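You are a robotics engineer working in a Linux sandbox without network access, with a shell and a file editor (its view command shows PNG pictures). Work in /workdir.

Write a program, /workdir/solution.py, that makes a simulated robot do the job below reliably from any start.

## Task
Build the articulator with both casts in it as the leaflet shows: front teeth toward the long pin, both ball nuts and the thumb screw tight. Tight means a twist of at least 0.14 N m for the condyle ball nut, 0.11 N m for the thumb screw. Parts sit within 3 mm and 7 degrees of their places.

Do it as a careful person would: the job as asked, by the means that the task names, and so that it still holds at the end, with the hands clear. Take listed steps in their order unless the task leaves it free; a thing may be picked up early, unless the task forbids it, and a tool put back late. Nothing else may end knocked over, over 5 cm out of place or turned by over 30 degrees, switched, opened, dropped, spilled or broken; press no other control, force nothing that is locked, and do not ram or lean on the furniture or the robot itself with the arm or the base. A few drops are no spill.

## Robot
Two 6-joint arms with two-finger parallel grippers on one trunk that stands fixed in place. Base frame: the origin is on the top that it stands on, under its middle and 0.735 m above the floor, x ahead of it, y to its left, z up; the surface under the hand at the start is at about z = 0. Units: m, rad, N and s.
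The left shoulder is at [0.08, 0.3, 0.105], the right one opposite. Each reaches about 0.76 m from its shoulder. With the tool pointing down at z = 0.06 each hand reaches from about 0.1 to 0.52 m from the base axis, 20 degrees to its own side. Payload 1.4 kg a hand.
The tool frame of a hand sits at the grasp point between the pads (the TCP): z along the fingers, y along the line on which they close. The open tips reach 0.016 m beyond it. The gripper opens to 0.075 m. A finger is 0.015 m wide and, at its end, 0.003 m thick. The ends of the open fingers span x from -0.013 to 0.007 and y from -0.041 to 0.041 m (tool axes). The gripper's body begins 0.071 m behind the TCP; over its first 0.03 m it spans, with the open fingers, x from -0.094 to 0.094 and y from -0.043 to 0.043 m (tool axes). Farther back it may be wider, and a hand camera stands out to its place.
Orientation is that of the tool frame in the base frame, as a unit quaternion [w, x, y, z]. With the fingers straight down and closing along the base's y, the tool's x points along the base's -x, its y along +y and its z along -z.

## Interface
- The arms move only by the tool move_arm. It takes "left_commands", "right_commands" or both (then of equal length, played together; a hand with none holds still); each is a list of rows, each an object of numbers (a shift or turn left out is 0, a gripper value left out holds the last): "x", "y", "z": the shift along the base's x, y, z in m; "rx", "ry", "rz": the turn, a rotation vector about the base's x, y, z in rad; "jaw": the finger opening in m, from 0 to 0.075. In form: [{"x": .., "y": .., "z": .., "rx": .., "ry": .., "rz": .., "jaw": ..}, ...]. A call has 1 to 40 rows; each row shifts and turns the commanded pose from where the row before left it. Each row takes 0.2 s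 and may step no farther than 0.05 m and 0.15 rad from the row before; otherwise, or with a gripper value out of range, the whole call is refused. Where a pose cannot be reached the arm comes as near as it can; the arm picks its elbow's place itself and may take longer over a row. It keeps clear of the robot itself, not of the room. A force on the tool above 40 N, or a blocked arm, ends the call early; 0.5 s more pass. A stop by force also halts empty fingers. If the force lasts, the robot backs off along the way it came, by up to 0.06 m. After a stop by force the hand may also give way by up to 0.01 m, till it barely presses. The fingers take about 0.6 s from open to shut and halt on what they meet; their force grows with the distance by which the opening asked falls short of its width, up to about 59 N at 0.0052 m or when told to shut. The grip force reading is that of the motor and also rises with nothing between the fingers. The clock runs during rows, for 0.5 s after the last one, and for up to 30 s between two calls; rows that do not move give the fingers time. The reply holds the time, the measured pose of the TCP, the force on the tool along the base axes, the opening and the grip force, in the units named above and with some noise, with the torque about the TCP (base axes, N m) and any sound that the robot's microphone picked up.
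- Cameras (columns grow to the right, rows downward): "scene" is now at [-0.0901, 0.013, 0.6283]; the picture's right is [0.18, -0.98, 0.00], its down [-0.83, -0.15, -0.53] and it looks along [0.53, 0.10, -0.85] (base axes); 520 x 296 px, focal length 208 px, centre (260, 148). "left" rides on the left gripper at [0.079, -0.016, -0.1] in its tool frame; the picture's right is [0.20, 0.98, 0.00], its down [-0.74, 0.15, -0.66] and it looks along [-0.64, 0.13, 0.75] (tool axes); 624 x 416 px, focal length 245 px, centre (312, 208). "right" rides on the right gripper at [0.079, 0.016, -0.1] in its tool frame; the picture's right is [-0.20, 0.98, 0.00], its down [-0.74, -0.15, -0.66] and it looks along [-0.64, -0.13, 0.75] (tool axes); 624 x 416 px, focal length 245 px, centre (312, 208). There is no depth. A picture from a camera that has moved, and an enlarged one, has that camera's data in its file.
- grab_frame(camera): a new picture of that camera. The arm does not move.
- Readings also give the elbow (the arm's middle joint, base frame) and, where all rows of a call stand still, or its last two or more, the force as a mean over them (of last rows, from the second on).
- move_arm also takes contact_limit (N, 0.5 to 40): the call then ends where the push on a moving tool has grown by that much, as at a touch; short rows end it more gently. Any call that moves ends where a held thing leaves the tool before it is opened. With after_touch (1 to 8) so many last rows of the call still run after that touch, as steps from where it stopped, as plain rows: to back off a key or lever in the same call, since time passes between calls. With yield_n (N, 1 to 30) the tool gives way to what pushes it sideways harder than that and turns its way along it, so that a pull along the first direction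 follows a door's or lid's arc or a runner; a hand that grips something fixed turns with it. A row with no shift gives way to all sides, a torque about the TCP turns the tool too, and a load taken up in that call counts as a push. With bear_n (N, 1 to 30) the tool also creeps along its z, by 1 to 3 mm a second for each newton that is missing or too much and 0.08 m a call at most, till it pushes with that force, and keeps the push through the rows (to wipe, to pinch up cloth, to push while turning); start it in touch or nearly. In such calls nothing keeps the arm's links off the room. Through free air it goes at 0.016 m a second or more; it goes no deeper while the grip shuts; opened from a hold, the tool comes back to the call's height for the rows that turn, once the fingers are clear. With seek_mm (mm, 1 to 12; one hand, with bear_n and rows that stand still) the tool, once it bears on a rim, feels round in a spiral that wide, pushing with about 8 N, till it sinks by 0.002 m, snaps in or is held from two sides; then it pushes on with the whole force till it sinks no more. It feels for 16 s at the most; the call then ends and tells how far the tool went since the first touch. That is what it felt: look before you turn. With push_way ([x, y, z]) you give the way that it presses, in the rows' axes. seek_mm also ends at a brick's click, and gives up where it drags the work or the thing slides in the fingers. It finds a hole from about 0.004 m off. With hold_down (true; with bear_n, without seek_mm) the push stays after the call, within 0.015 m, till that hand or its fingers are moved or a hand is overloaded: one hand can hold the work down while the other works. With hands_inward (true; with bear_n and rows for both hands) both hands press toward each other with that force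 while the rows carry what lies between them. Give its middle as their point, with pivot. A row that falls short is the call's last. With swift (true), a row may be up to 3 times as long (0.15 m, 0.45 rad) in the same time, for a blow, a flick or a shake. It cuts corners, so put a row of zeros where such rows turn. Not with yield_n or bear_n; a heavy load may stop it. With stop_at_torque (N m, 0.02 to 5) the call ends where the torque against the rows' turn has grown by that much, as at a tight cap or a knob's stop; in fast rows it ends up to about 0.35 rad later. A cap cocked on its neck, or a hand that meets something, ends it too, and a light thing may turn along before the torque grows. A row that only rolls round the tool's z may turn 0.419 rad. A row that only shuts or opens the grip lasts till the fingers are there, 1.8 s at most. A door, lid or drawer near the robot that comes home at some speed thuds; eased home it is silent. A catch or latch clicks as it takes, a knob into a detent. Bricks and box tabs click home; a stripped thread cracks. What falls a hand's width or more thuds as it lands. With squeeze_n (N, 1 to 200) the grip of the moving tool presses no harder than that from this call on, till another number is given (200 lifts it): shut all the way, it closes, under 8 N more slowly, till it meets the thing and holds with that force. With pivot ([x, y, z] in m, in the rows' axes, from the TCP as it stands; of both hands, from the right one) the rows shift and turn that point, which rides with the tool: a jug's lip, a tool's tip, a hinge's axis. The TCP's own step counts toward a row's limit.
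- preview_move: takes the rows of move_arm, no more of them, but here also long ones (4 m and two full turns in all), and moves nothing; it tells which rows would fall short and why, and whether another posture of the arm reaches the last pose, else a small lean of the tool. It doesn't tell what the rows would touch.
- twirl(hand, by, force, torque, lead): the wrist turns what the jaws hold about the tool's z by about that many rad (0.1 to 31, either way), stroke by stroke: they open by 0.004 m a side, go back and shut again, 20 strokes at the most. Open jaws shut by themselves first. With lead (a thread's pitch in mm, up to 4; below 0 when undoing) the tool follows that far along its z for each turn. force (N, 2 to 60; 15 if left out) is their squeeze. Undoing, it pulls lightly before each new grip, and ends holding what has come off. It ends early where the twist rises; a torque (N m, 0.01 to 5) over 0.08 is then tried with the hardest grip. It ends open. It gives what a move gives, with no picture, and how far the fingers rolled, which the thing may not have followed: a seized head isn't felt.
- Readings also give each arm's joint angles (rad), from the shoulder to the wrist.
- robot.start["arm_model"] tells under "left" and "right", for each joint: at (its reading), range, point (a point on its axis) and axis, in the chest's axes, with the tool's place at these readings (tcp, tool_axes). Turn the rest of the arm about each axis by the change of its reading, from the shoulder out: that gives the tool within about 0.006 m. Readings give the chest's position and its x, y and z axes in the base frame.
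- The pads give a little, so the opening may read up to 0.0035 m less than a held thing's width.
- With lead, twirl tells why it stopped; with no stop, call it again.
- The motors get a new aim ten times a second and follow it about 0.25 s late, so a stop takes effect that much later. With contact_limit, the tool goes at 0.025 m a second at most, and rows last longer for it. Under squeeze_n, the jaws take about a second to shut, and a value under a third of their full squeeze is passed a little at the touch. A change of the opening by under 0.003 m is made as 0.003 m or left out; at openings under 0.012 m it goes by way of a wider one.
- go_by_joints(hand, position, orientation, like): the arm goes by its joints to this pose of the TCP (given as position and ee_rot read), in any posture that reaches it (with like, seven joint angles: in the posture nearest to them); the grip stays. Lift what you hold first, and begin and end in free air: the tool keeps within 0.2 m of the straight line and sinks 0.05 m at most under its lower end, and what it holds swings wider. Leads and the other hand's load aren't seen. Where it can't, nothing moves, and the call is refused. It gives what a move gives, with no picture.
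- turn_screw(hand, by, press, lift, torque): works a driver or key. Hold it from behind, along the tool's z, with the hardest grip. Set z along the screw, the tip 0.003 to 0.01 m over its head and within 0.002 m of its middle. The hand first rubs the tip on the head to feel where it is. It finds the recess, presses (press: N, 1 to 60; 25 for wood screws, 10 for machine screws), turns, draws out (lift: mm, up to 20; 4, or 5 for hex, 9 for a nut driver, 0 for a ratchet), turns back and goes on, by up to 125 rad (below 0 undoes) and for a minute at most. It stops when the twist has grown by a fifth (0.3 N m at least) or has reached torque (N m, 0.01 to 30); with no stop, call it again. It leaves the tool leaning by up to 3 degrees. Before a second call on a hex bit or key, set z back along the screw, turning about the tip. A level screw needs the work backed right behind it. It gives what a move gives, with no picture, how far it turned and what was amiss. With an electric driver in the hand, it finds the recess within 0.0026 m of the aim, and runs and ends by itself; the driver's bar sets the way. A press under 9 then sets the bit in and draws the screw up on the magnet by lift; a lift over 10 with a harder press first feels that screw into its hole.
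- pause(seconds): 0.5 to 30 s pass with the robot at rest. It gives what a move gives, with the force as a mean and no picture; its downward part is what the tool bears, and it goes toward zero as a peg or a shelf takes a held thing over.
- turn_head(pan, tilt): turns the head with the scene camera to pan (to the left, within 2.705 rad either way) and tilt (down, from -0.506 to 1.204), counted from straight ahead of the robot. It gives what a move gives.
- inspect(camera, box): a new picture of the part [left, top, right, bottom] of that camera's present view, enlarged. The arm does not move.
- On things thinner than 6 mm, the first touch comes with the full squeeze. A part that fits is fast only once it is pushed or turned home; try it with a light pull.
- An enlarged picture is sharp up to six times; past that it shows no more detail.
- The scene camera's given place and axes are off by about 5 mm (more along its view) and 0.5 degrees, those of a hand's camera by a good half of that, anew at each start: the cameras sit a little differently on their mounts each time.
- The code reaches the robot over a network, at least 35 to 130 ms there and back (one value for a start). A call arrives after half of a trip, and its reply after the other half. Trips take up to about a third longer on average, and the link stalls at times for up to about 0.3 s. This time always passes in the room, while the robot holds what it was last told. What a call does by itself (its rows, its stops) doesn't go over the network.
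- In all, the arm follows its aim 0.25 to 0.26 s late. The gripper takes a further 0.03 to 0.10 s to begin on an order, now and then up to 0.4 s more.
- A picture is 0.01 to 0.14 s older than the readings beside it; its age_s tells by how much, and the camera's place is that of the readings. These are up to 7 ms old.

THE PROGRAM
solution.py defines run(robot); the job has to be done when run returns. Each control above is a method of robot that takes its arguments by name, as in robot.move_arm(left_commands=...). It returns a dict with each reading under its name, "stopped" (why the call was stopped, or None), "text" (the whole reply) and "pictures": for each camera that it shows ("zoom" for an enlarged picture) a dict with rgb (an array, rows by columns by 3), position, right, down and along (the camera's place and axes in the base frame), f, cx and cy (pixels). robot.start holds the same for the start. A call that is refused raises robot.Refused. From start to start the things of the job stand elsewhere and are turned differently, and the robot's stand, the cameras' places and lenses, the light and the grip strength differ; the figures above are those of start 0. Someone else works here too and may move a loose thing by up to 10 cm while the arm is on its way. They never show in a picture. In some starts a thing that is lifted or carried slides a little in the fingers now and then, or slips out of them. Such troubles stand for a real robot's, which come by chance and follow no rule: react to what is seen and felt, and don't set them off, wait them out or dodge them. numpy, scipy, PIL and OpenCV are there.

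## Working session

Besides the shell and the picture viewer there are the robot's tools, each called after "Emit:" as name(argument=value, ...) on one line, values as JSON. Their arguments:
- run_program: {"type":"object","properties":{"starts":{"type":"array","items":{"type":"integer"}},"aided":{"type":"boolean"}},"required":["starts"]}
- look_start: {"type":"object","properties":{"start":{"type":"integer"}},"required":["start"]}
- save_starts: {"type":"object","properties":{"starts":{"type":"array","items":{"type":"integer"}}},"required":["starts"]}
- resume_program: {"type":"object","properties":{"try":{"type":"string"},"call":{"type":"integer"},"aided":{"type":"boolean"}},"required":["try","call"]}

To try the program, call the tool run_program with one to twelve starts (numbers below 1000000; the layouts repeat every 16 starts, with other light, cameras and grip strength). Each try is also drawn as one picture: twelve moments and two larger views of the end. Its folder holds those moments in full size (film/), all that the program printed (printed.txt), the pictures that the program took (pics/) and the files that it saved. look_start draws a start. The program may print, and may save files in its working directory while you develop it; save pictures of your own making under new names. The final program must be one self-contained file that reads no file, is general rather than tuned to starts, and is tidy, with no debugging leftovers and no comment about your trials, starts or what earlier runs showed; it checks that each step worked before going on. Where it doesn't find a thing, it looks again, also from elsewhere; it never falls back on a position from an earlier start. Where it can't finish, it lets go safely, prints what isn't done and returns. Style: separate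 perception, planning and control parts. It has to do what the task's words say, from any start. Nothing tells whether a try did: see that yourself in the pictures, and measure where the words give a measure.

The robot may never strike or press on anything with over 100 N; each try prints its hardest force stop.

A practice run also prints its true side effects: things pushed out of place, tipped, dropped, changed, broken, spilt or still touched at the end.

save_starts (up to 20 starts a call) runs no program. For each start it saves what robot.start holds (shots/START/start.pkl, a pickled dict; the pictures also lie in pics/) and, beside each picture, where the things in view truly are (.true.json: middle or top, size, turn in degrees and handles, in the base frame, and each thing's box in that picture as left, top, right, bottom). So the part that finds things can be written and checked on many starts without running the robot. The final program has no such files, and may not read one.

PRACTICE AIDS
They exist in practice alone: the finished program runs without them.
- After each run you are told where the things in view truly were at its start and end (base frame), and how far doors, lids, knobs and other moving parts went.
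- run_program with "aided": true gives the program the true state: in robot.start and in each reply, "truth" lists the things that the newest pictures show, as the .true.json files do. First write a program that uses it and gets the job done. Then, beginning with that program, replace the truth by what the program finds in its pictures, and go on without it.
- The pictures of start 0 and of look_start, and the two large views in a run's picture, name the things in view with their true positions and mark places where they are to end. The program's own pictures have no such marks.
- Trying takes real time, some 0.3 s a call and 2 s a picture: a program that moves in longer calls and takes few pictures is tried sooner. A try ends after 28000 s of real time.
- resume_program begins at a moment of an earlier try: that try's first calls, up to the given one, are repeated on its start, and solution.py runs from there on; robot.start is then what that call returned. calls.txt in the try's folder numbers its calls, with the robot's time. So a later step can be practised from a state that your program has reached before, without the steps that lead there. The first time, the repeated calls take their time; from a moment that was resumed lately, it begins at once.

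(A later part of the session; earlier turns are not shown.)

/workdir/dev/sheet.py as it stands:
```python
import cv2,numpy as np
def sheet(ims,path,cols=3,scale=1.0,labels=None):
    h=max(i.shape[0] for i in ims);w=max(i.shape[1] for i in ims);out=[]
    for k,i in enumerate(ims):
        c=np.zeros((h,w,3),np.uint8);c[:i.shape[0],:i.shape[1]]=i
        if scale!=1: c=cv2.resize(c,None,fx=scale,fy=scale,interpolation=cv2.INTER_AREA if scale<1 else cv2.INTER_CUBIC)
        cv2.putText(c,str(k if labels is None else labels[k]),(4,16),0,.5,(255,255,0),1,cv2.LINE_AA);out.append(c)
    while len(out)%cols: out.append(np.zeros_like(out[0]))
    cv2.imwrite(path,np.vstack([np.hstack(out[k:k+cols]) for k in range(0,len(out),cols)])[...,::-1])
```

```bash
cd /workdir; cat dev/src/c_parts.py; cat dev/harness.py
```

```text
# Each part's frame has x toward the studs, y to the left and z up, as the part sits in the end.

def base_shape():
    plate = mirrored([(98, 62), (96.8, 66.1), (93.8, 68.8), (90, 70), (70, 70), (66.2, 68.6),
                      (63.4, 66), (62, 62), (62, 28.8), (60.3, 24.8), (57.9, 22.9), (55.3, 22.1),
                      (37.3, 22.1), (33.7, 23.1), (32, 24.3), (24.8, 31.4), (16.1, 36.7),
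                      (5.7, 39.6), (-5.7, 39.6), (-16.1, 36.7), (-24.8, 31.4), (-31.8, 24.1),
                      (-33.7, 22.7), (-36.9, 22), (-56.4, 22), (-66, 19.5), (-71.5, 14.9),
                      (-74.6, 10.6), (-77, 0)])
    blocks = [rectangle(62, 98, -69, 69), rectangle(-70, 62, -22, 22), circle(39.5, sides=14),
              circle(21.5, -55, sides=12)]
    solids = [prism(plate, 2, 13.9, "blue", unused=(0,), blocks=blocks),
              peg(4.1, -59, 0, 14, 7, "none")]
    for side in (1, -1):
        solids += [lathe([(2.8, 14), (2.8, 91), (1.8, 93)], "none", 80, 55 * side, unused=(0, 1)),
                   peg(2.9, 13 * side, 0, 14, 6, "none")]
    return Shape(*solids)


def pillar_shape():
    return Shape(lathe([(9.2, 0), (9.95, 0.8), (9.95, 58.1), (9.2, 58.9)], "none", creases=False),
                 Rim(circle(4.1, sides=24), 58.9, "hollow", weight=0.5))


def bar_shape():
    outline = mirrored([(12, 0), (12, 56.2), (10.7, 61.6), (8, 65), (5.3, 66.7), (0, 68),
                        (-5.3, 66.7), (-8, 65), (-10.7, 61.6), (-12, 56.2), (-12, 0)])
    return Shape(prism(outline, 0, 9.9, "blue"), *(hole(3.4, 0, y, 9.9, "blue") for y in (55, -55)))


def nut_shape():
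    ball = [(5.8 * math.sin(a), 23.4 - 5.8 * math.cos(a)) for a in np.linspace(35, 174, 13) * DEG]
    return Shape(lathe([(10, 0), (10, 12.9), (2.6, 17.5)], "gold", unused=(2,)),
                 lathe(ball, "gold", unused=(0, -1)))


def table_shape():
    return Shape(lathe([(13.9, 0), (13.9, 11.1)], "dark", shaded=False))


PLATE = mirrored([(23, 6.4), (20.1, 17), (13, 24.2), (3, 27), (-3, 27), (-13, 24.2), (-20.1, 17),
                  (-23, 6.4)])
PLASTER = mirrored([(26.2, 24.7), (25.1, 29), (22, 32.1), (17.6, 33.1), (-2.8, 33.1), (-16.3, 29.4),
                    (-26.4, 19.3), (-30.1, 5.6)])
STONE = mirrored([(27.2, 34.2), (24.9, 36.4), (-2.7, 36.4), (-17.1, 32.5), (-27.6, 21.9),
                  (-31.4, 7.7)])


def lower_plate_shape():
    return Shape(prism(PLATE, 0, 7.9, "dark"), *(hole(3.4, x, 0, 7.9, "dark") for x in (13, -13)),
                 *(peg(2.9, 0, y, 7.9, 5.8, "none") for y in (14, -14)))


def upper_plate_shape():
    return Shape(prism(PLATE, 0, 8.8, "orange"), hole(3, 0, 0, 8.8, "none"),
                 *(peg(2.6, x, 0, 8.8, 5.9, "none") for x in (13, -13)))


def lower_cast_shape():
    arch = [([(-12.6, 0), (-7.6, 10), (4.5, 15.6), (26.1, 18.8), (25.3, 36.2), (4.8, 36.1),
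              (-15.6, 27.9), (-27.3, 17.3), (-31.9, 0)], 18.3),
            ([(-19.4, 0), (-14.4, 12.7), (3.4, 18.7), (26.3, 22.9), (26, 32.5), (5.7, 31.8),
              (-11.2, 23.5), (-24.7, 11.5), (-27, 0)], 29.4),
            ([(-22, 0), (-17.7, 11), (1.4, 21.7), (20.1, 24.5), (19.1, 30.3), (2.1, 28.1),
              (-13.1, 22.4), (-21.6, 12.7), (-23.4, 0)], 32.9)]
    pieces = [[2, 3, 4, 5], [1, 2, 5, 6], [0, 1, 6, 7, 8], [0, 15, 10, 9, 8], [15, 14, 11, 10],
              [14, 13, 12, 11]]
    return Shape(prism(PLASTER, 0, 11, "none", unused=(1,)),
                 prism(STONE, 11.5, 17, "gold", unused=(1,)),
                 prism(rectangle(16.6, 26.6, -17, 17), 17, 19.3, "gold", unused=(0,), sides=False,
                       creases=False),
                 Solid([(mirrored(half), z) for half, z in arch], "gold", unused=(0,),
                       creases=False, weight=0.4, blocks=pieces))


def upper_cast_shape():
    return Shape(prism(PLASTER, 27.5, 34, "white", unused=(0,), shaded=False),
                 prism(1.015 * PLASTER, 23.2, 27, "white", unused=(1,), weight=0.5),
                 prism(STONE, 15.6, 22.4, "green", creases=False, weight=0.5),
                 *(hole(3.4, 0, y, 34, "white") for y in (14, -14)))


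def wax_shape():
    outer = mirrored([(29.9, 17.2), (29.6, 33.3), (28.4, 35.1), (26.5, 36.1), (12.5, 35), (0, 32.3),
                      (-8.3, 29.3), (-15.5, 25.3), (-21.5, 20.3), (-26.3, 13.9), (-29.1, 7.1),
                      (-30, 0)])
    inner = mirrored([(26.4, 16.2), (26.1, 32.8), (12.9, 31.9), (0, 29), (-8.1, 25.8),
                      (-14.4, 22.1), (-19.7, 17.7), (-23.8, 11.8), (-26.2, 6), (-26.8, 0)])
    return Shape(prism(outer, 0, 11.5, "pink"), Rim(inner, 11.5, "pink", dark=False, weight=1.0))


def upper_arm_shape():
    plate = mirrored([(92.8, 62.1), (92, 64.6), (90, 67.8), (85.3, 69.9), (74.7, 69.9),
                      (70.4, 68.4), (67.9, 65.1), (66.9, 61.8), (66.9, 20), (65.4, 17.6),
                      (63.2, 15.3), (59.6, 14), (25, 14), (21.8, 15.2), (14.6, 21.5), (8, 24.7),
                      (0, 26), (-8, 24.7), (-14.6, 21.5), (-21.8, 15.2), (-25.3, 14),
                      (-64.2, 13.8), (-69.9, 12.5), (-73.6, 9.4), (-75.6, 6.5), (-77, 0)])
    blocks = [rectangle(67, 93, -69, 69), rectangle(-73, 67, -14, 14), circle(25.7, sides=12)]
    solids = [prism(plate, 0, 9.9, "blue", blocks=blocks), hole(4.2, -59, 0, 17.8, "none"),
              lathe([(9.5, 9.9), (9.5, 17.8)], "none", -59, unused=(0,))]
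    solids += [hole(3.45, x, 0, 9.9, "blue") for x in (13, 0, -13)]
    solids += [prism(rectangle(70, 90, y - 10.5, y + 10.5), 11, 16.6, "none", unused=(0,))
               for y in (55, -55)]
    return Shape(*solids)


def pin_shape():
    return Shape(lathe([(1.4, 0), (3.9, 8), (3.9, 98.3)], "none", unused=(0, 1, 2)),
                 lathe([(7.4, 98.3), (7.4, 109), (6.8, 110.4), (5.4, 111)], "pink"))


def screw_shape():
    return Shape(lathe([(12.3, 22.7), (12.3, 33.6)], "dark"),
                 lathe([(8.3, 16.8), (8.3, 22.7)], "dark", unused=(1,)),
                 lathe([(2.9, 0.5), (2.9, 16.8)], "none", unused=(0, 1)))


def finger_shape(side):
    """A finger whose pad lies in the plane y = 0 of the tool's frame."""
    levels = [(rectangle(x0, x1, *sorted([side * y0, side * y1])), z) for z, x0, x1, y0, y1 in
              [(-50, -58.9, 9.3, 2.5, 21.1), (-13.9, -27.5, 8.6, 0.5, 6.7),
               (13.4, -4.5, 7.8, -0.2, 2.4)]]
    return Shape(Solid(levels[:2], "dark", unused=(0, 1)), Solid(levels[1:], "dark", unused=(0,)))


def wrist_shape(camera_y):
    """Boxes round the gripper's body, its motor, and the camera on its stalk."""
    boxes = [(-94, 12, -46, 46, -112, -52), (-80, -8, -36, 36, -240, -112),
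             (-8, 70, -12, 12, -142, -112), (70, 106, camera_y - 18, camera_y + 18, -130, -92)]
    return Shape(*(prism(rectangle(*b[:4]), *b[4:], "none") for b in boxes), spacing=4 * MM)


BOARD_TOP = 8 * MM
BOARD = Shape(prism(rectangle(-134.7, 164.3, -399.4, 399.4), -8, 0, "none", unused=(0,), blocks=[],
                    weight=0.3), spacing=4 * MM)
LEAFLET = Shape(Solid([(rectangle(174, 184, -270, 270), 0), (rectangle(296, 306, -270, 270), 265)],
                      "none"), spacing=4 * MM)
PILLAR_PEG = Shape(peg(2.9, 0, 0, 0, 15, "none"))
LINKS = [Shape(prism(rectangle(*b[:4]), *b[4:], "none"), spacing=6 * MM) for b in
         [(-40, 55, -42, 42, -105, 35), (-38, 38, -42, 42, 0, 300), (0, 285, -42, 42, -30, 100)]]
FINGERS = {side: finger_shape(side) for side in (1, -1)}
FINGERTIP = np.array([[-5.0, 0, 14.0], [7.8, 0, 14.0]]) * MM
WIDEST, RELEASE = 75 * MM, 9 * MM


class Grip:
    """Where a part is pinched: about the point (x, 0) of its frame, the tips down to height z.

    The fingers close along the part's y, turned by any of the headings (degrees).  The middle of
    the contact lies `depth` above the tips.
    """

    def __init__(self, width, z, x=0.0, headings=(0,), depth=5.0):
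        self.width, self.z, self.x, self.depth = width * MM, z * MM, x * MM, depth * MM
        self.headings = np.r_[headings, np.add(headings, 180)] * DEG

    def fits(self, opening):
        """Whether shut fingers that read this opening hold the part here; their pads give."""
        return -5 * MM < opening - self.width < 2 * MM

    def cost(self, tilt):
        """A tilted pad covers less of a part, which tells most where the grip is shallow."""
        return tilt * (1.0 + 6 * MM / self.depth)


class Kind:
    """What is known of a part beforehand.

    `turns` counts the headings in which it looks alike (0 if round) and `raised` is how high it
    waits above the board.  `place` is its origin on the part named by `on`; it first touches
    `travel` above that, and the last `thread` of that way has to be screwed.  `clarity` is below
    1 where its edges are faint.  `tips` are the angles from upright, in degrees, at which it can
    come to rest on a level top, and `tops` are points of it on which others can.  `shanks` are
    further grips for when it lies.
    """

    def __init__(self, name, shape, colour, turns=1, raised=0.0, grips=(), squeeze=40.0, on=None,
                 place=(0, 0, 0), travel=0.0, thread=0.0, torque=0.0, clarity=1.0, tips=(0,),
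                 tops=(), shanks=()):
        self.name, self.shape, self.colour, self.turns = name, shape, colour, turns
        self.raised, self.squeeze = raised * MM, squeeze
        self.grips, self.shanks = list(grips), list(shanks)
        self.on, self.place, self.travel = on, np.array(place, float) * MM, travel * MM
        self.thread, self.torque, self.clarity = thread * MM, torque, clarity
        self.tips, self.tops = np.array(tips) * DEG, np.array(tops) * MM

    def lying(self, tip, heading, point=(0, 0, 0)):
        """Its pose at rest on a level top, with its middle over a point of that top."""
        T = pose(rot_z(heading) @ rot_y(tip))
        return shifted(T, point - np.r_[apply(T, self.shape.middle)[:2], lowest(self.shape, T)])


ACROSS, ALL_ROUND = (90,), range(0, 180, 15)
HOLDER = Kind("holder", Shape(prism(rectangle(-14.9, 14.9, -39.9, 39.9), 0, 29.8, "none")), None, 2,
              tops=[(0, -20, 29.8), (0, 20, 29.8)])
BASE = Kind("base", base_shape(), "blue",
            tops=[(-50, 0, 14), (0, 0, 14), (45, 0, 14), (80, -30, 14), (80, 30, 14)])
PILLAR = Kind("pillar", pillar_shape(), None, 0, 0, [Grip(20, 36, 0, ALL_ROUND, 11)],
              on="base", place=(80, 55, 14), travel=79, clarity=0.9, tips=(0, 90))
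BAR = Kind("cross bar", bar_shape(), "blue", 2, 8, [Grip(24, -2, 0, ACROSS, 7)],
           on="base", place=(80, 0, 73), travel=20)
NUT = Kind("ball nut", nut_shape(), "gold", 0, 0, [Grip(20, 2.5, 0, ALL_ROUND)],
           on="base", place=(80, 55, 83), travel=10, thread=6.6, torque=0.14, tips=(0, 90))
TABLE = Kind("incisal table", table_shape(), None, 0, 0, [Grip(28, 2, 0, ALL_ROUND)],
             on="base", place=(-59, 0, 14.7), travel=7, tips=(0, 90))
LOWER_PLATE = Kind("lower plate", lower_plate_shape(), None, 2, 0,
                   [Grip(54, 1.7, depth=3), Grip(46, 1.7, 0, ACROSS, 3)],
                   on="base", place=(0, 0, 14), travel=6)
LOWER_CAST = Kind("lower cast", lower_cast_shape(), "gold", 1, 0, [Grip(58.6, 8, -2.1, ACROSS, 6)],
                  on="lower plate", place=(0, 0, 8), travel=6)
WAX = Kind("wax bite", wax_shape(), "pink", 1, 0, [Grip(60, 2, 0, ACROSS)], squeeze=8,
           on="lower cast", place=(-1.7, 0, 30.1), travel=4.5)
UPPER_CAST = Kind("upper cast", upper_cast_shape(), "white", 1, 4.2,
                  [Grip(60.2, 12, -2.6, ACROSS, 6)],
                  on="wax bite", place=(1.7, 0, 7.5), travel=4.5, clarity=0.9)
UPPER_PLATE = Kind("upper plate", upper_plate_shape(), "orange", 2, 8.2,
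                   [Grip(54, 1.7, depth=3.5), Grip(46, 1.7, 0, ACROSS, 3.5)],
                   on="upper cast", place=(0, 0, 34.3), travel=7)
UPPER_ARM = Kind("upper arm", upper_arm_shape(), "blue", 1, 8,
                 [Grip(28, -3, 40, depth=8), Grip(52, 0.5, 0, range(-30, 31, 10), 4.5)],
                 on="upper plate", place=(0, 0, 9), travel=10,
                 tops=[(-20, 0, 9.9), (20, 0, 9.9), (65, 0, 9.9)])
PIN = Kind("incisal pin", pin_shape(), "pink", 0, 0, [Grip(15, 98, 0, ALL_ROUND, 6)],
           on="upper arm", place=(-59, 0, -78), travel=96, tips=(88,),
           shanks=[Grip(7.8, z, 0, ALL_ROUND) for z in (70, 40)])
SCREW = Kind("thumb screw", screw_shape(), None, 0, 13.5, [Grip(24.6, 22, 0, ALL_ROUND)],
             on="upper arm", place=(0, 0, -6.8), travel=16.8, thread=6.6, torque=0.11,
             tips=(90, 67, 180), shanks=[Grip(5.8, 2, 0, ALL_ROUND)])
"""dev only: logs, overlays and checkpoints round the real program"""
import pickle,os,time,io,sys,types,traceback,functools
import lib
from lib import *
from fitlib import overlay
from sheet import sheet
np.set_printoptions(precision=1,suppress=True,linewidth=200)
U=np.array([1e3]*3+[57.3]*3)
class G: n=0;log=None;job=None;looks=0;clock=0;truth=None;keep=False
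def log(*a):
    if G.log is None: G.log=open('log.txt','a')
    print(f'{G.n} {G.clock:.0f}s',*a,file=G.log,flush=True)
def V(v,d=1): return '['+' '.join(f'{x:.{d}f}'.replace('0.','.',1) if abs(x)<.95 and d else f'{x:.{d}f}' for x in v)+']'
KNOWN=('clock','left_','right_','chest','head pan','left joints allow','right joints allow')
class Spy:
    def __init__(s,robot): s._r=robot;s.start=robot.start;s.Refused=robot.Refused
    def __getattr__(s,name):
        f=getattr(s._r,name)
        def call(**k):
            r=f(**k);G.n+=1;G.clock=r.get('clock',G.clock);G.truth=r.get('truth',G.truth);G.last=r
            if name not in('grab_frame','inspect'):
                side=k.get('hand') or('right' if 'right_commands' in k and 'left_commands' not in k else 'left')
                extra=[l for l in r['text'].splitlines() if not l.startswith(KNOWN)]
                o={a:(len(b) if a.endswith('commands') else b) for a,b in k.items()}
                lag=''
                if G.job:
                    arm=next(a for h,a in G.job.arms.items() if h.side==side);lag=difference(arm.aim,tool_pose(r,side))*U
                log('  ',name.replace('move_arm','m'),*[f'{a[0] if a.endswith("commands") else a[:7]}={b}' for a,b in o.items()],V(lag) if G.job else '','F',V(r.get(side+'_mean force',r[side+'_ft_force']),0),'T',r[side+'_ft_torque'][2],'w',round(r[side+'_grip_width']*1e3,1),round(r[side+'_grip_force']),r['stopped'] or '',' | '.join(extra).replace('hand out of reach, approached as far as the arm can','OUT')[:200])
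            return r
        return call
def consts():
    d={}
    for k,v in vars(lib).items():
        if isinstance(v,Kind):
            d[k]=v;d[k+'.shape']=v.shape
            for i,g in enumerate(v.grips+v.shanks): d[f'{k}.g{i}']=g
        elif isinstance(v,Shape): d[k]=v
    for i,s in enumerate(LINKS): d[f'L{i}']=s
    for i,s in FINGERS.items(): d[f'F{i}']=s
    for y in(-16,16): d[f'W{y}']=WR[y]
    return d
WR={y:wrist_shape(y) for y in(-16,16)}
def dump(obj,path):
    ids={id(v):k for k,v in consts().items()}
    for h in G.job.scene.hands: ids[id(h.wrist.shape)]='W-16' if h.side=='left' else 'W16'
    class P(pickle.Pickler):
        def persistent_id(s,o): return 'robot' if o is G.job.robot else ids.get(id(o))
        def reducer_override(s,o):
            if isinstance(o,View): return View,(dict(f=o.f,cx=o.centre[0]+.5,cy=o.centre[1]+.5,rgb=o.rgb),o.camera)
            return NotImplemented
    with open(path,'wb') as f: P(f).dump(obj)
def load(path,robot=None):
    c=consts()
    class Un(pickle.Unpickler):
        def persistent_load(s,k): return robot if k=='robot' else c[k]
    return Un(open(path,'rb')).load()
def checkpoint(tag,*extra):
    os.makedirs('ck',exist_ok=True);dump((G.job,G.n,extra),f'ck/{G.n:04d}.pkl');log('== checkpoint',tag)
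def rel(part):
    S=G.job.scene;seat=S.seat(part);d=difference(seat,part.T);R=seat[:3,:3]
    lean=np.cross(UP,part.T[:3,2])@R
    return np.r_[d[:3]@R*1e3,lean[:2]*57.3,wrap(yaw_of(part.T)-yaw_of(seat),math.pi)*57.3 if part.kind.turns else 0]
def install():
    take=Scene.take_in
    def safe(S,fit,hand):
        G.looks+=1;pred=fit.prior[0][0];os.makedirs('ov',exist_ok=True)
        ims=[overlay(v,fit.traces,1,v.camera is not S.head) for v in fit.views];sheet(ims,f'ov/{G.n:04d}.jpg',len(ims))
        anch=S.anchoring(fit,hand);i=fit.free.index(hand.load) if hand.load in fit.free else None
        take(S,fit,hand)
        low={b.name:(round(s,2),c) for b,(s,c) in fit.verdicts.items() if c>25 and s<.62};t=''
        if i is not None:
            p=hand.load;d=difference(fit.prior[i][0],p.local)*U
            t=f'load {fit.verdicts[p][0]:.2f}/{fit.verdicts[p][1]} mv {norm(d[:3]):.1f},{norm(d[3:]):.1f}'+(f' seat {V(rel(p))}' if norm(rel(p)[:2])<40 else '')
        log('  look',hand.side[0],len(fit.views),f'{anch:.2f}',V(difference(pred,hand.T)[:3]*1e3),t,low or '',*(['base',V(b)] if norm(b:=difference(S.board.T,S.base.T)[[0,1,5]]*U[[0,1,5]])>1.2 else []))
    Scene.take_in=safe
    cf=Scene.confirms
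    def confirms(S,fit,p):
        log('  confirm',p.name,'%.2f/%d'%fit.verdicts.get(p,(0,0)));return cf(S,fit,p)
    Scene.confirms=confirms
    cu=Scene.catch_up
    def catch(S,fit,p):
        a=fit.before(p);r=cu(S,fit,p)
        if r: log('  catch_up',p.name,V(difference(a,p.local)*U))
        return r
    Scene.catch_up=catch
    ac=Scene.accept
    def accept(S,view,p,found,*a):
        r=ac(S,view,p,found,*a)
        if view.camera is not S.head or not r: log('  search',p.name,V([f[0] for f in found],2),r,V(p.middle*1e3,0)+V(p.T[:3,2]) if r else '')
        return r
    Scene.accept=accept
    ve=Scene.verified
    def verified(S,*a):
        for m in ve(S,*a):
            log('  verified',V(m[:2],2),V(m[2][:3,3]*1e3,0),V(m[2][:3,2]));yield m
    Scene.verified=verified
    def pr(*a): log('!!',*a);print(G.n,*a)
    lib.print=pr
    def wrapm(name):
        f=getattr(Job,name)
        @functools.wraps(f)
        def g(J,*a,**k):
            tag=name+' '+' '.join(x.name for x in a if isinstance(x,Part))
            checkpoint(tag,*a)
            r=f(J,*a,**k)
            for x in a:
                if isinstance(x,Part) and x.parent is J.scene.base: log('== after',tag,V(rel(x)))
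                break
            return r
        setattr(Job,name,g)
    for n in('pick','place','tighten','recover'):
        if hasattr(Job,n): wrapm(n)
    pg=Planner.next_move
    def next_move(P,part,*a,**k):
        t=time.process_time();g,b=pg(P,part,*a,**k)
        if g: log('  grasp',g.hand.side,f'tilt {math.acos(-g.hold[2,2])/DEG:.0f} heading {yaw_of(part.T@g.hold@pose(DOWN))/DEG:.0f} width {g.grip.width*1e3:.0f}/{g.opening*1e3:.0f}',*(['via',V(b.T[:3,3]*1e3,0),V(b.T[:3,2])] if b else []),f'{time.process_time()-t:.0f}s')
        return g,b
    Planner.next_move=next_move
def begin(robot,ck=None):
    install();spy=Spy(robot)
    if ck is None: G.job=Job(spy);return G.job,()
    job,G.n,extra=load(ck,spy);G.job=job
    job.__dict__.setdefault('sought',set())
    for p in job.scene.parts+[job.scene.base,job.scene.holder]:
        if 'handled' not in vars(p): p.handled=p.home is not None;p.home=upright(p.T) if p.home is None else p.home
    for h in job.scene.hands: h.camera.housing=h.links
    return job,extra
def drops(todo):
    """todo: (part index, k-th call while held, share of its rows, extra tilt)"""
    send=Arm.send;count={}
    def f(A,rows,**o):
        p=A.hand.load
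        if p and todo and G.job.scene.parts.index(p)==todo[0][0]:
            count[p]=count.get(p,-1)+1
            if count[p]==todo[0][1]:
                _,_,share,tilt=todo.pop(0);lib.print('TEST DROP',p.name);key=A.hand.side+'_commands'
                A.take(A.robot.move_arm(**{key:rows[:max(1,round(share*len(rows)))][:40]}))
                if tilt: A.robot.move_arm(**{key:[dict(zip(('rx','ry','rz'),(A.hand.T[:3,1]*-tilt*DEG/10).tolist()))]*10})
                A.robot.move_arm(**{key:[{'jaw':min(.075,A.hand.width+.012)},{}]})
                A.robot.move_arm(**{key:[{'z':.012}]*2});A.take(A.robot.move_arm(**{key:[{'jaw':0.}]}));A.command=moved(A.hand.read,-A.sag);rows=[{}]
        return send(A,rows,**o)
    Arm.send=f
def whole(robot,ck=None,plan=None):
    J,_=begin(robot,ck);drops(list((plan or {}).get(int(os.getcwd().split('start')[-1]),[])))
    try:
        try:
            if not ck: J.survey();log('known',len(J.scene.things()))
            J.build()
        except (Unfinished,Mishap,robot.Refused) as e: lib.print('Stopped:',e)
        checkpoint('end');J.stand_back()
        bad=[p.name for p in J.scene.parts if not J.scene.is_seated(p) or (p.kind.thread and not p.tight)]
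        lib.print('not done:',len(bad),bad[:2])
        for p in J.scene.parts: log('final',p.name,V(rel(p)))
    except Exception:
        log(traceback.format_exc()[-1500:]);print(traceback.format_exc()[-300:])

def topple(robot,ck,tilt=40,shift=(0,0,0),yaw=0):
    J,(p,)=begin(robot,ck);S=J.scene;h=p.parent;arm=J.arms[h]
    try:
        arm.move(shifted(h.T,np.array(shift)*MM*[1,1,0]))
        T=turned(h.T,yaw*DEG*UP,h.position);T=turned(T,T[:3,1]*-tilt*DEG,h.position);arm.move(shifted(T,shift[2]*MM*UP))
        S.lose(p);arm.grip(.05);J.robot.pause(seconds=3);J.recover();J.mount(p)
        if p is S.parts[0]: J.mount(S.parts[1])
    except Exception:
        log(traceback.format_exc()[-1500:]);print(traceback.format_exc()[-300:])
```

```bash
cd /workdir/dev; cat shw.py | head -30; python3 shw.py 023_start68 2 1.0 776 777 783 784 | tail -1; cat src/a_geometry.py; cat src/f_search.py
```

```text
"""shw.py run cols scale n... : raw pictures by call number"""
import sys;sys.path.insert(0,'/workdir/dev')
from pics import *
from sheet import sheet
run=sys.argv[1];ns=[int(a) for a in sys.argv[4:]]
sheet([(((pic(run,n)['rgb']/255.)**.75)*255).astype(np.uint8)[::-1,::-1] for n in ns],'/tmp/o.jpg',int(sys.argv[2]),float(sys.argv[3]),ns)
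"""Builds the dental articulator of the leaflet, with both casts in it.

The file has five parts: geometry, the shapes of the parts, perception, planning and control.
The job itself, step by step, stands at the end.  Lengths are in metres, except in the shape
tables, which are in millimetres.
"""
import contextlib
import itertools
import math

import cv2
import numpy as np
from scipy.linalg import block_diag
from scipy.spatial import ConvexHull
from scipy.spatial.distance import cdist
from scipy.spatial.transform import Rotation

cv2.setNumThreads(1)

# =============================================================================================
# Geometry
# =============================================================================================

MM = 0.001
DEG = math.pi / 180
UP = np.array([0.0, 0.0, 1.0])
DOWN = np.diag([-1.0, 1.0, -1.0])


def rot(vector):
    return cv2.Rodrigues(np.asarray(vector, float))[0]


def rotvec(matrix):
    return Rotation.from_matrix(matrix).as_rotvec()


def rot_x(a):
    c, s = math.cos(a), math.sin(a)
    return np.array([[1, 0, 0], [0, c, -s], [0, s, c]])


def rot_y(a):
    c, s = math.cos(a), math.sin(a)
    return np.array([[c, 0, s], [0, 1, 0], [-s, 0, c]])


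def rot_z(a):
    c, s = math.cos(a), math.sin(a)
    return np.array([[c, -s, 0], [s, c, 0], [0, 0, 1]])


def pose(rotation=None, position=None):
    T = np.eye(4)
    if rotation is not None:
        T[:3, :3] = rotation
    if position is not None:
        T[:3, 3] = position
    return T


def inverse(T):
    return pose(T[:3, :3].T, -T[:3, :3].T @ T[:3, 3])


def apply(T, points):
    return np.asarray(points, float) @ T[:3, :3].T + T[:3, 3]


def shifted(T, shift):
    return pose(T[:3, :3], T[:3, 3] + shift)


def turned(T, vector, about):
    """T turned by a rotation vector about a point, both in T's parent frame."""
    R = rot(vector)
    return pose(R @ T[:3, :3], about + R @ (T[:3, 3] - about))


def step(twist):
    """The pose of a twist (shift, rotation vector)."""
    return pose(rot(twist[3:]), twist[:3])


def twist_of(T):
    return np.r_[T[:3, 3], rotvec(T[:3, :3])]


def difference(A, B):
    """The shift and turn, along the parent's axes, that take pose A to pose B."""
    return np.r_[B[:3, 3] - A[:3, 3], rotvec(B[:3, :3] @ A[:3, :3].T)]


def moved(T, change):
    """The pose that differs from T by a shift and turn along the parent's axes."""
    return pose(rot(change[3:]) @ T[:3, :3], T[:3, 3] + change[:3])


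def norm(v):
    return float(np.linalg.norm(v))


def unit(v):
    return v / np.maximum(np.linalg.norm(v, axis=-1, keepdims=True), 1e-12)


def wrap(angle, period=2 * math.pi):
    return (angle + period / 2) % period - period / 2


def yaw_of(T):
    return math.atan2(T[1, 0] - T[0, 1], T[0, 0] + T[1, 1])


def lean_of(T):
    return math.acos(min(1.0, max(-1.0, T[2, 2])))


def stands(T):
    return lean_of(T) < 35 * DEG


def upright(T):
    return pose(rot_z(yaw_of(T)), T[:3, 3])


def spread(shift, turn):
    """A covariance from standard deviations in mm and degrees (one number or three each)."""
    return np.diag(np.r_[np.ones(3) * shift * MM, np.ones(3) * turn * DEG] ** 2)


def recast(cov, rotation):
    """The covariance of a twist, along axes that are turned by the rotation."""
    both = np.kron(np.eye(2), rotation)
    return both.T @ cov @ both


def carried(cov, T):
    """The covariance of a twist of a frame, as that of the twist of its child at T."""
    back = inverse(T)
    A = np.kron(np.eye(2), back[:3, :3])
    A[:3, 3:] = np.cross(back[:3, 3], back[:3, :3].T).T
    return A @ cov @ A.T


def between(A, B, share):
    return moved(A, share * difference(A, B))


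def tool_axes(heading, tilt):
    """Fingers down and closing level, then tilted to point toward the heading."""
    return rot_z(heading) @ rot_y(-tilt) @ DOWN


class Chain:
    """The kinematics of one arm, with the elbow up."""

    LOWEST = np.array([-2.5, -1.53, 0.035, -1.536, -1.53, -2.059])
    HIGHEST = np.array([2.5, 2.05, 3.05, 1.536, 1.53, 2.059])
    SHOULDER, UPPER_ARM, WRIST = 0.02, 0.264, 0.074
    FOREARM = np.array([0.245, 0.0, 0.06])
    TOOL = np.array([-0.044, 0.0, -0.1663])
    HAND_BALLS = np.array([[0.082, -0.018, -0.129, 0.066], [-0.029, -0.005, -0.071, 0.12]])

    def __init__(self, foot):
        self.foot = np.asarray(foot, float)

    def frames(self, q):
        """The poses of the shoulder, the upper arm, the forearm and the tool."""
        shoulder = pose(rot_z(q[0]), self.foot)
        upper = shoulder @ pose(rot_y(q[1]), [self.SHOULDER, 0, 0])
        fore = upper @ pose(rot_y(q[2] - math.pi / 2), [0, 0, self.UPPER_ARM])
        wrist = fore @ pose(rot_y(q[3] - math.pi / 2), self.FOREARM)
        flange = wrist @ pose(rot_x(q[4]) @ rot_z(q[5]), [0, 0, -self.WRIST])
        return shoulder, upper, fore, flange @ pose(DOWN, self.TOOL)

    def forward(self, q):
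        return self.frames(q)[-1]

    def joints(self, T):
        """The joint angles for a pose of the tool; too far away, those of the stretched arm."""
        R = T[:3, :3] @ DOWN
        x, y, z = T[:3, 3] - R @ self.TOOL - self.foot
        swing = math.atan2(y, x)
        M = rot_z(-swing) @ R
        pitch = math.atan2(M[0, 2], M[2, 2])
        out = math.hypot(x, y) - self.SHOULDER + self.WRIST * math.sin(pitch)
        up = z + self.WRIST * math.cos(pitch)
        span, upper, fore = math.hypot(out, up), self.UPPER_ARM, math.hypot(*self.FOREARM)
        bend = (upper ** 2 + span ** 2 - fore ** 2) / (2 * upper * span)
        lift = math.atan2(out, up) - math.acos(min(1.0, bend))
        slope = (math.atan2(out - upper * math.sin(lift), up - upper * math.cos(lift))
                 + math.atan2(self.FOREARM[2], self.FOREARM[0]))
        return np.array([swing, lift, slope - lift, pitch + math.pi - slope,
                         -math.asin(min(1.0, max(-1.0, M[1, 2]))), math.atan2(M[1, 0], M[1, 1])])

    def margin(self, T):
        """How far, in rad, the joints stay from their limits and the elbow from straight.

        Each centimetre between the hand and the upper arm counts as 0.1 rad.
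        """
        q = self.joints(T)
        balls = self.HAND_BALLS * [1, np.sign(self.foot[1]), 1, 1]
        centres = apply(inverse(self.frames(q)[1]) @ T, balls[:, :3])
        centres[:, 2] -= np.clip(centres[:, 2], 0.013, self.UPPER_ARM)
        room = (np.linalg.norm(centres, axis=1) - balls[:, 3]).min()
        return min((q - self.LOWEST).min(), (self.HIGHEST - q).min(), q[2] - 0.55, 10 * room)

    def jacobian(self, q):
        T = self.forward(q)
        return np.array([difference(T, self.forward(q + 1e-4 * e)) for e in np.eye(6)]).T / 1e-4


def resting(shift, turn, height=0.2, lean=0.1):
    """The covariance of a thing that stands on a level top."""
    return spread(np.array([shift, shift, height]), np.array([lean, lean, turn]))


def grid(frame, xs, ys, spacing):
    """Points of a level grid between two bounds each way, along the axes of a frame."""
    axes = [np.linspace(a, b, 1 + round((b - a) / spacing)) for a, b in (xs, ys)]
    return apply(frame, [(x, y, 0) for x in axes[0] for y in axes[1]])


def stitched(whole, tiles):
    """One picture from enlarged parts of a whole one, with the exposure of that."""
    height, width = whole["rgb"].shape[:2]
    zoom = tiles[0]["f"] / whole["f"]
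    centres = np.array([[t["cx"], t["cy"]] for t in tiles])
    centre = centres.max(0)
    corners = np.round(centre - centres).astype(int)
    rgb = np.zeros((corners[:, 1].max() + height, corners[:, 0].max() + width, 3), np.uint8)
    for tile, (x, y) in zip(tiles, corners):
        small = cv2.resize(tile["rgb"][..., :3], None, fx=1 / zoom, fy=1 / zoom,
                           interpolation=cv2.INTER_AREA)
        left, top = round(whole["cx"] - tile["cx"] / zoom), round(whole["cy"] - tile["cy"] / zoom)
        same = whole["rgb"][top:top + small.shape[0], left:left + small.shape[1], :3]
        gain = np.median((same + 1.0) / (small + 1.0))
        rgb[y:y + height, x:x + width] = np.minimum(tile["rgb"][..., :3] * gain + 0.5, 255)
    return dict(tiles[0], rgb=rgb, cx=centre[0], cy=centre[1])


class Search:
    """Looks for one body, which may bear riders, all over a region and in several attitudes."""

    SPACING = 45 * MM
    TRIED = 6

    def __init__(self, view, body, colour, others, riders):
        self.view, self.body, self.colour = view, body, colour
        self.others, self.riders = others, riders
        self.robot = [b for b in others if b.cov is None and b not in view.camera.housing]

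    def has_colour(self, point, reach):
        (pixel,), _ = self.view.project([point])
        left, top = np.maximum(pixel - reach, 0).astype(int)
        right, bottom = np.maximum(pixel + reach, 0).astype(int)
        patch = self.view.colour_map(self.colour)[top:bottom, left:right]
        return (patch > 0.6).sum() > (0.2 * reach) ** 2

    def guesses(self, places, attitudes):
        """(score, pose) of the best match near each place, for each attitude."""
        view, body = self.view, self.body
        for place in places:
            level = place[2] + apply(attitudes[0], body.shape.middle)[2]
            middle = np.r_[place[:2], level]
            (pixel,), (depth,) = view.project([middle])
            per_metre = view.f / max(depth, 0.02)
            reach, radius = 0.6 * self.SPACING * per_metre, body.shape.radius * per_metre
            if depth < 0.05 or not view.inside(pixel, -reach):
                continue
            if hidden(view.camera.position, middle[None], self.robot)[0]:
                continue
            if self.colour and not self.has_colour(middle, reach + radius / 3):
                continue
            scale = int(np.clip(round(radius / 16), 2, 5))
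            for attitude in attitudes:
                body.local = shifted(attitude, middle - apply(attitude, body.shape.middle))
                trace = Trace(view, body, [])
                if len(trace) < 15:
                    continue
                score, shifts = trace.shift_scores(reach, scale)
                score *= math.sqrt(min(1.0, len(trace) / 30))
                for _ in range(2):
                    best = np.unravel_index(np.argmax(score), score.shape)
                    way = view.on_level(pixel + shifts[best], level)[0] - middle
                    yield score[best], shifted(body.local, way)
                    score[np.linalg.norm(shifts - shifts[best], axis=2) < 8 * MM * per_metre] = -1

    def is_taken(self, T):
        middle = apply(T, self.body.shape.middle)
        return any(b.shape.distance(apply(inverse(b.T), [middle])) < 4 * MM for b in self.others)

    def run(self, places, attitudes, cov):
        """The (agreement, pose, covariance) found, best first; the body is left as it was."""
        body, before = self.body, (self.body.local, self.body.cov)
        tried, found = [], []
        for _, T in sorted(self.guesses(places, attitudes), key=lambda g: -g[0]):
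            if len(tried) == self.TRIED:
                break
            if sum(norm((T - other)[:3, 3]) < 6 * MM for other in tried) > 1 or self.is_taken(T):
                continue
            tried.append(T)
            body.local, body.cov = T, recast(cov, T[:3, :3])
            whole = [body] + self.riders
            fit = Fit([self.view], whole, self.others + whole, [body]).run()
            share, count = fit.agreement(body)
            if not self.riders:
                share *= ramp(count / max(1, sum(t.in_frame for t in fit.traces)), 0.1, 0.55)
            astray = cdist(places[:, :2], [apply(body.T, body.shape.middle)[:2]]).min()
            if count >= 20 and astray < self.SPACING and not self.is_taken(body.T):
                found.append((share, body.local, fit.cov_of(body)))
        body.local, body.cov = before
        return sorted(found, key=lambda f: -f[0])
```

View /tmp/o.jpg

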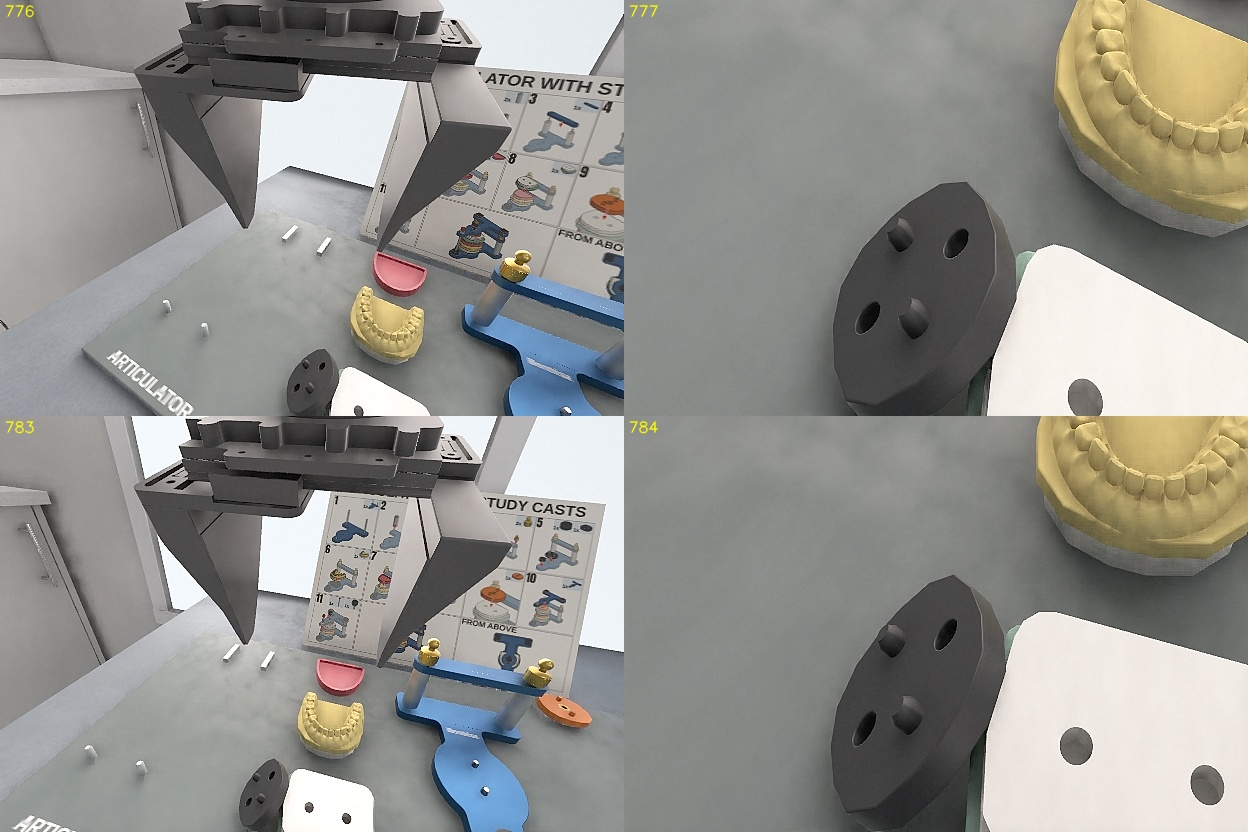

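```bash
cd /workdir; python3 - <<'E'
import glob,re
tot=0
for f in sorted(glob.glob('runs/0[12]*/log.txt')):
    L=open(f).read().splitlines()
    if len(L)<600: continue
    tot+=1
    for i,l in enumerate(L):
        if 'slipped' in l and not any('TEST DROP' in x for x in L[max(0,i-9):i]):
            print(f.split('/')[1],l[:90])
            for x in L[i-4:i]: print('      ',x[:120])
            s=[x for x in L[i:i+60] if 'search' in x and 'True' in x][:1]
            print('   ->',s[0][-45:] if s else None)
print(tot)
E
```

```text
019_start34 119 152s !! Trying again: the pillar slipped out of the fingers.
       117 148s   look l 2 0.95 [.2 -.3 -.0]  
       117 148s   confirm pillar 0.95/303
       118 150s    m squeeze=40.0 l=2 [.3 .1 .2 -.0 -.0 .0] F [1 1 1] T 0.0 w 18.0 36  
       119 152s    m l=5 [-1.5 -1.1 -1.7 .0 .3 .1] F [-1 0 -2] T -0.05 w 3.7 0 stopped in row 5 (left hand): the held thing lef
   -> 56s   search pillar 34 1 True [354 424 10] 0s
022_start54 204 234s !! Trying again: the cross bar slipped out of the fingers.
       202 230s   look l 2 0.96 [-.1 -.5 -.4]  
       202 230s   confirm cross bar 0.99/497
       203 232s    m squeeze=40.0 l=2 [.0 .1 -.3 -.0 .0 .1] F [-1 -0 -0] T -0.03 w 23.4 36  
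       204 234s    m l=5 [-1.5 -.8 -1.0 -.0 .2 .0] F [-0 1 -2] T -0.02 w 0.0 40 stopped in row 5 (left hand): the held thing le
   ->   search cross bar 37 24 True [394 430 16] 1s
022_start57 163 202s !! Trying again: the cross bar slipped out of the fingers.
       161 197s   look l 2 0.93 [-.1 .4 -.1]   base [-.1 -1.5 .1]
       161 197s   confirm cross bar 0.97/411
       162 199s    m squeeze=40.0 l=2 [-.0 .0 .2 -.1 .1 -.0] F [-2 0 -0] T 0.03 w 23.5 39  
       163 202s    m l=5 [1.0 -.7 -1.7 .1 .1 .0] F [0 0 0] T -0.03 w 0.0 0 stopped in row 5 (left hand): the held thing left th
   ->   search cross bar 35 24 True [487 339 15] 1s
022_start59 55 73s !! Trying again: the pillar slipped out of the fingers.
       52 70s    m l=5 [-.5 -.3 -3.4 -.2 .4 .2] F [0 -0 -1] T -0.01 w 19.0 35  
       54 70s   look l 2 0.94 [-.3 -.4 -.2] load 0.87/199 mv 0.1,0.3 
       54 70s == checkpoint place pillar
       55 73s    m l=25 [-175.2 347.2 2.2 .6 .7 70.7] F [-2 -0 -0] T 0.03 w 0.0 18 stopped in row 7 (left hand): the held thing
   -> 8s   search pillar 44 30 True [237 513 18] 2s
022_start59 869 1312s !! Trying again: the lower cast slipped out of the fingers.
       866 1308s    m l=5 [-1.5 -.4 -5.0 -.0 .7 .0] F [-0 0 -2] T 0.03 w 58.6 36  
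       868 1308s   look l 2 0.95 [.3 -.1 -.2] load 0.92/492 mv 0.1,0.7  base [-1.7 4.5 -2.8]
       868 1308s == checkpoint place lower cast
       869 1312s    m l=14 [12.3 84.4 23.3 1.4 .6 1.6] F [0 -1 -0] T 0.0 w 3.0 0 stopped in row 7 (left hand): the held thing l
   ->   search lower cast 41 32 True [324 289 9] 1s
023_start70 179 235s !! Trying again: the cross bar slipped out of the fingers.
       177 231s   look l 2 0.89 [-1.2 .6 .7]   base [1.4 -.4 .1]
       177 231s   confirm cross bar 0.99/487
       178 233s    m squeeze=40.0 l=2 [.3 -.3 .1 -.0 .0 -.1] F [-0 0 0] T 0.04 w 23.2 36  
       179 235s    m l=5 [.1 -.3 -2.2 .1 .2 .0] F [2 0 -0] T -0.05 w 0.0 9 stopped in row 5 (left hand): the held thing left th
   -> 00 1.00 .90 .33] True [405 358 12][.0 .0 1.0]
34
```

```bash
cd /workdir; awk '$1>=825 && $1<=935' runs/023_start71/log.txt | grep -E "look|==|!!|catch|search|verif" | cut -c1-170 | head -60
```

```text
825 1249s   look l 3 0.95 [.5 .1 .2] load 0.97/589 mv 0.1,0.0 seat [2.1 -.1 3.7 -.1 -1.0 .2] 
832 1259s   look l 3 0.95 [.0 -.3 -.2] load 0.96/590 mv 0.0,0.0 seat [.4 -.6 6.6 -.1 .1 -.1] 
836 1263s   look l 3 0.95 [.1 -.0 -.0] load 0.96/591 mv 0.0,0.0 seat [-.3 .3 8.0 .0 .1 -.1] 
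840 1267s   look l 3 0.93 [.1 -.1 -.0] load 0.97/589 mv 0.1,0.1 seat [2.1 -.9 2.9 -.6 -.8 1.8] {'wax bite': (0.44, 352)}
844 1273s   look l 3 0.93 [.3 .2 .1] load 0.96/584 mv 0.2,0.0 seat [1.7 -.7 3.0 -.4 -.8 -.1] {'wax bite': (0.49, 353)}
849 1278s   look l 3 0.94 [.5 -.1 -.3] load 0.96/592 mv 0.0,0.0 seat [1.6 .5 7.4 .2 -.0 -.3] 
853 1282s   look l 3 0.96 [.1 .1 .2] load 0.96/593 mv 0.1,0.0 seat [-.5 .1 6.8 .1 .1 -.1] 
857 1286s   look l 3 0.95 [-.3 -.4 .3] load 0.97/588 mv 0.1,0.1 seat [.8 -.5 3.5 -.6 -.4 -.2] 
861 1292s   look l 3 0.95 [.4 .0 -.1] load 0.97/588 mv 0.0,0.1 seat [.9 -.7 2.5 -.6 -.7 -.7] 
865 1296s   look l 3 0.96 [-.2 -.2 .1] load 0.98/588 mv 0.1,0.0 seat [1.2 -1.2 1.9 -.6 -.5 -.2] 
871 1300s   look l 3 0.94 [.2 -.3 -.1]  {'wax bite': (0.32, 193)}
871 1300s !! Trying again: the upper cast doesn't sit right.
871 1300s == checkpoint recover 
875 1307s   look l 1 0.88 [1.0 .6 .6]  
876 1307s   verified [0.97 0.97] [364 20 71] [-.0 .1 1.0]
876 1307s   search upper cast [.27 .23 .20 .90 .90] True [361 22 95][-.0 .1 1.0]
876 1307s == checkpoint pick upper cast
880 1321s   look r 2 0.93 [-.8 -1.4 1.3]  {'wax bite': (0.45, 145)} base [-.2 -1.5 .3]
884 1326s   look r 2 0.91 [-.3 -.8 -.4]  {'wax bite': (0.48, 136)} base [-.2 -2.1 .4]
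888 1332s   look r 2 0.91 [.2 -.4 .1]  {'wax bite': (0.41, 150)} base [-.2 -2.0 .4]
892 1337s   look r 2 0.91 [-.1 .1 .2] load 0.90/505 mv 0.8,0.1 seat [-.9 -.5 23.5 -3.8 -2.5 1.5] {'wax bite': (0.41, 157)} base [-.3 -2.0 .4]
898 1343s   look r 3 0.90 [-.2 -.3 -.4] load 0.94/565 mv 0.1,0.1 {'wax bite': (0.55, 121)} base [-1.3 -.9 .9]
904 1352s   look r 3 0.90 [-.1 -.1 .0] load 0.96/564 mv 0.1,0.1 {'wax bite': (0.59, 114)} base [-1.6 -1.1 .9]
908 1356s   look r 3 0.94 [.4 -.4 -.0] load 0.98/559 mv 0.0,0.0  base [-1.0 -.9 .8]
912 1360s   look r 3 0.94 [.1 .0 -.1] load 0.98/560 mv 0.0,0.0  base [-.9 -.9 .7]
918 1364s   look r 3 0.94 [.1 .1 .1]   base [-.8 -.4 .8]
918 1364s == checkpoint pick upper cast
921 1367s   look r 2 0.94 [-.1 .1 .2]  
926 1375s   look r 2 0.95 [.2 -.2 -.0]  
930 1381s   look r 2 0.94 [.3 -.3 .0]  
934 1385s   look r 2 0.93 [-.3 .1 -.3] load 0.94/504 mv 0.8,0.3  base [-1.1 -.3 .8]
934 1385s == checkpoint place upper cast
```

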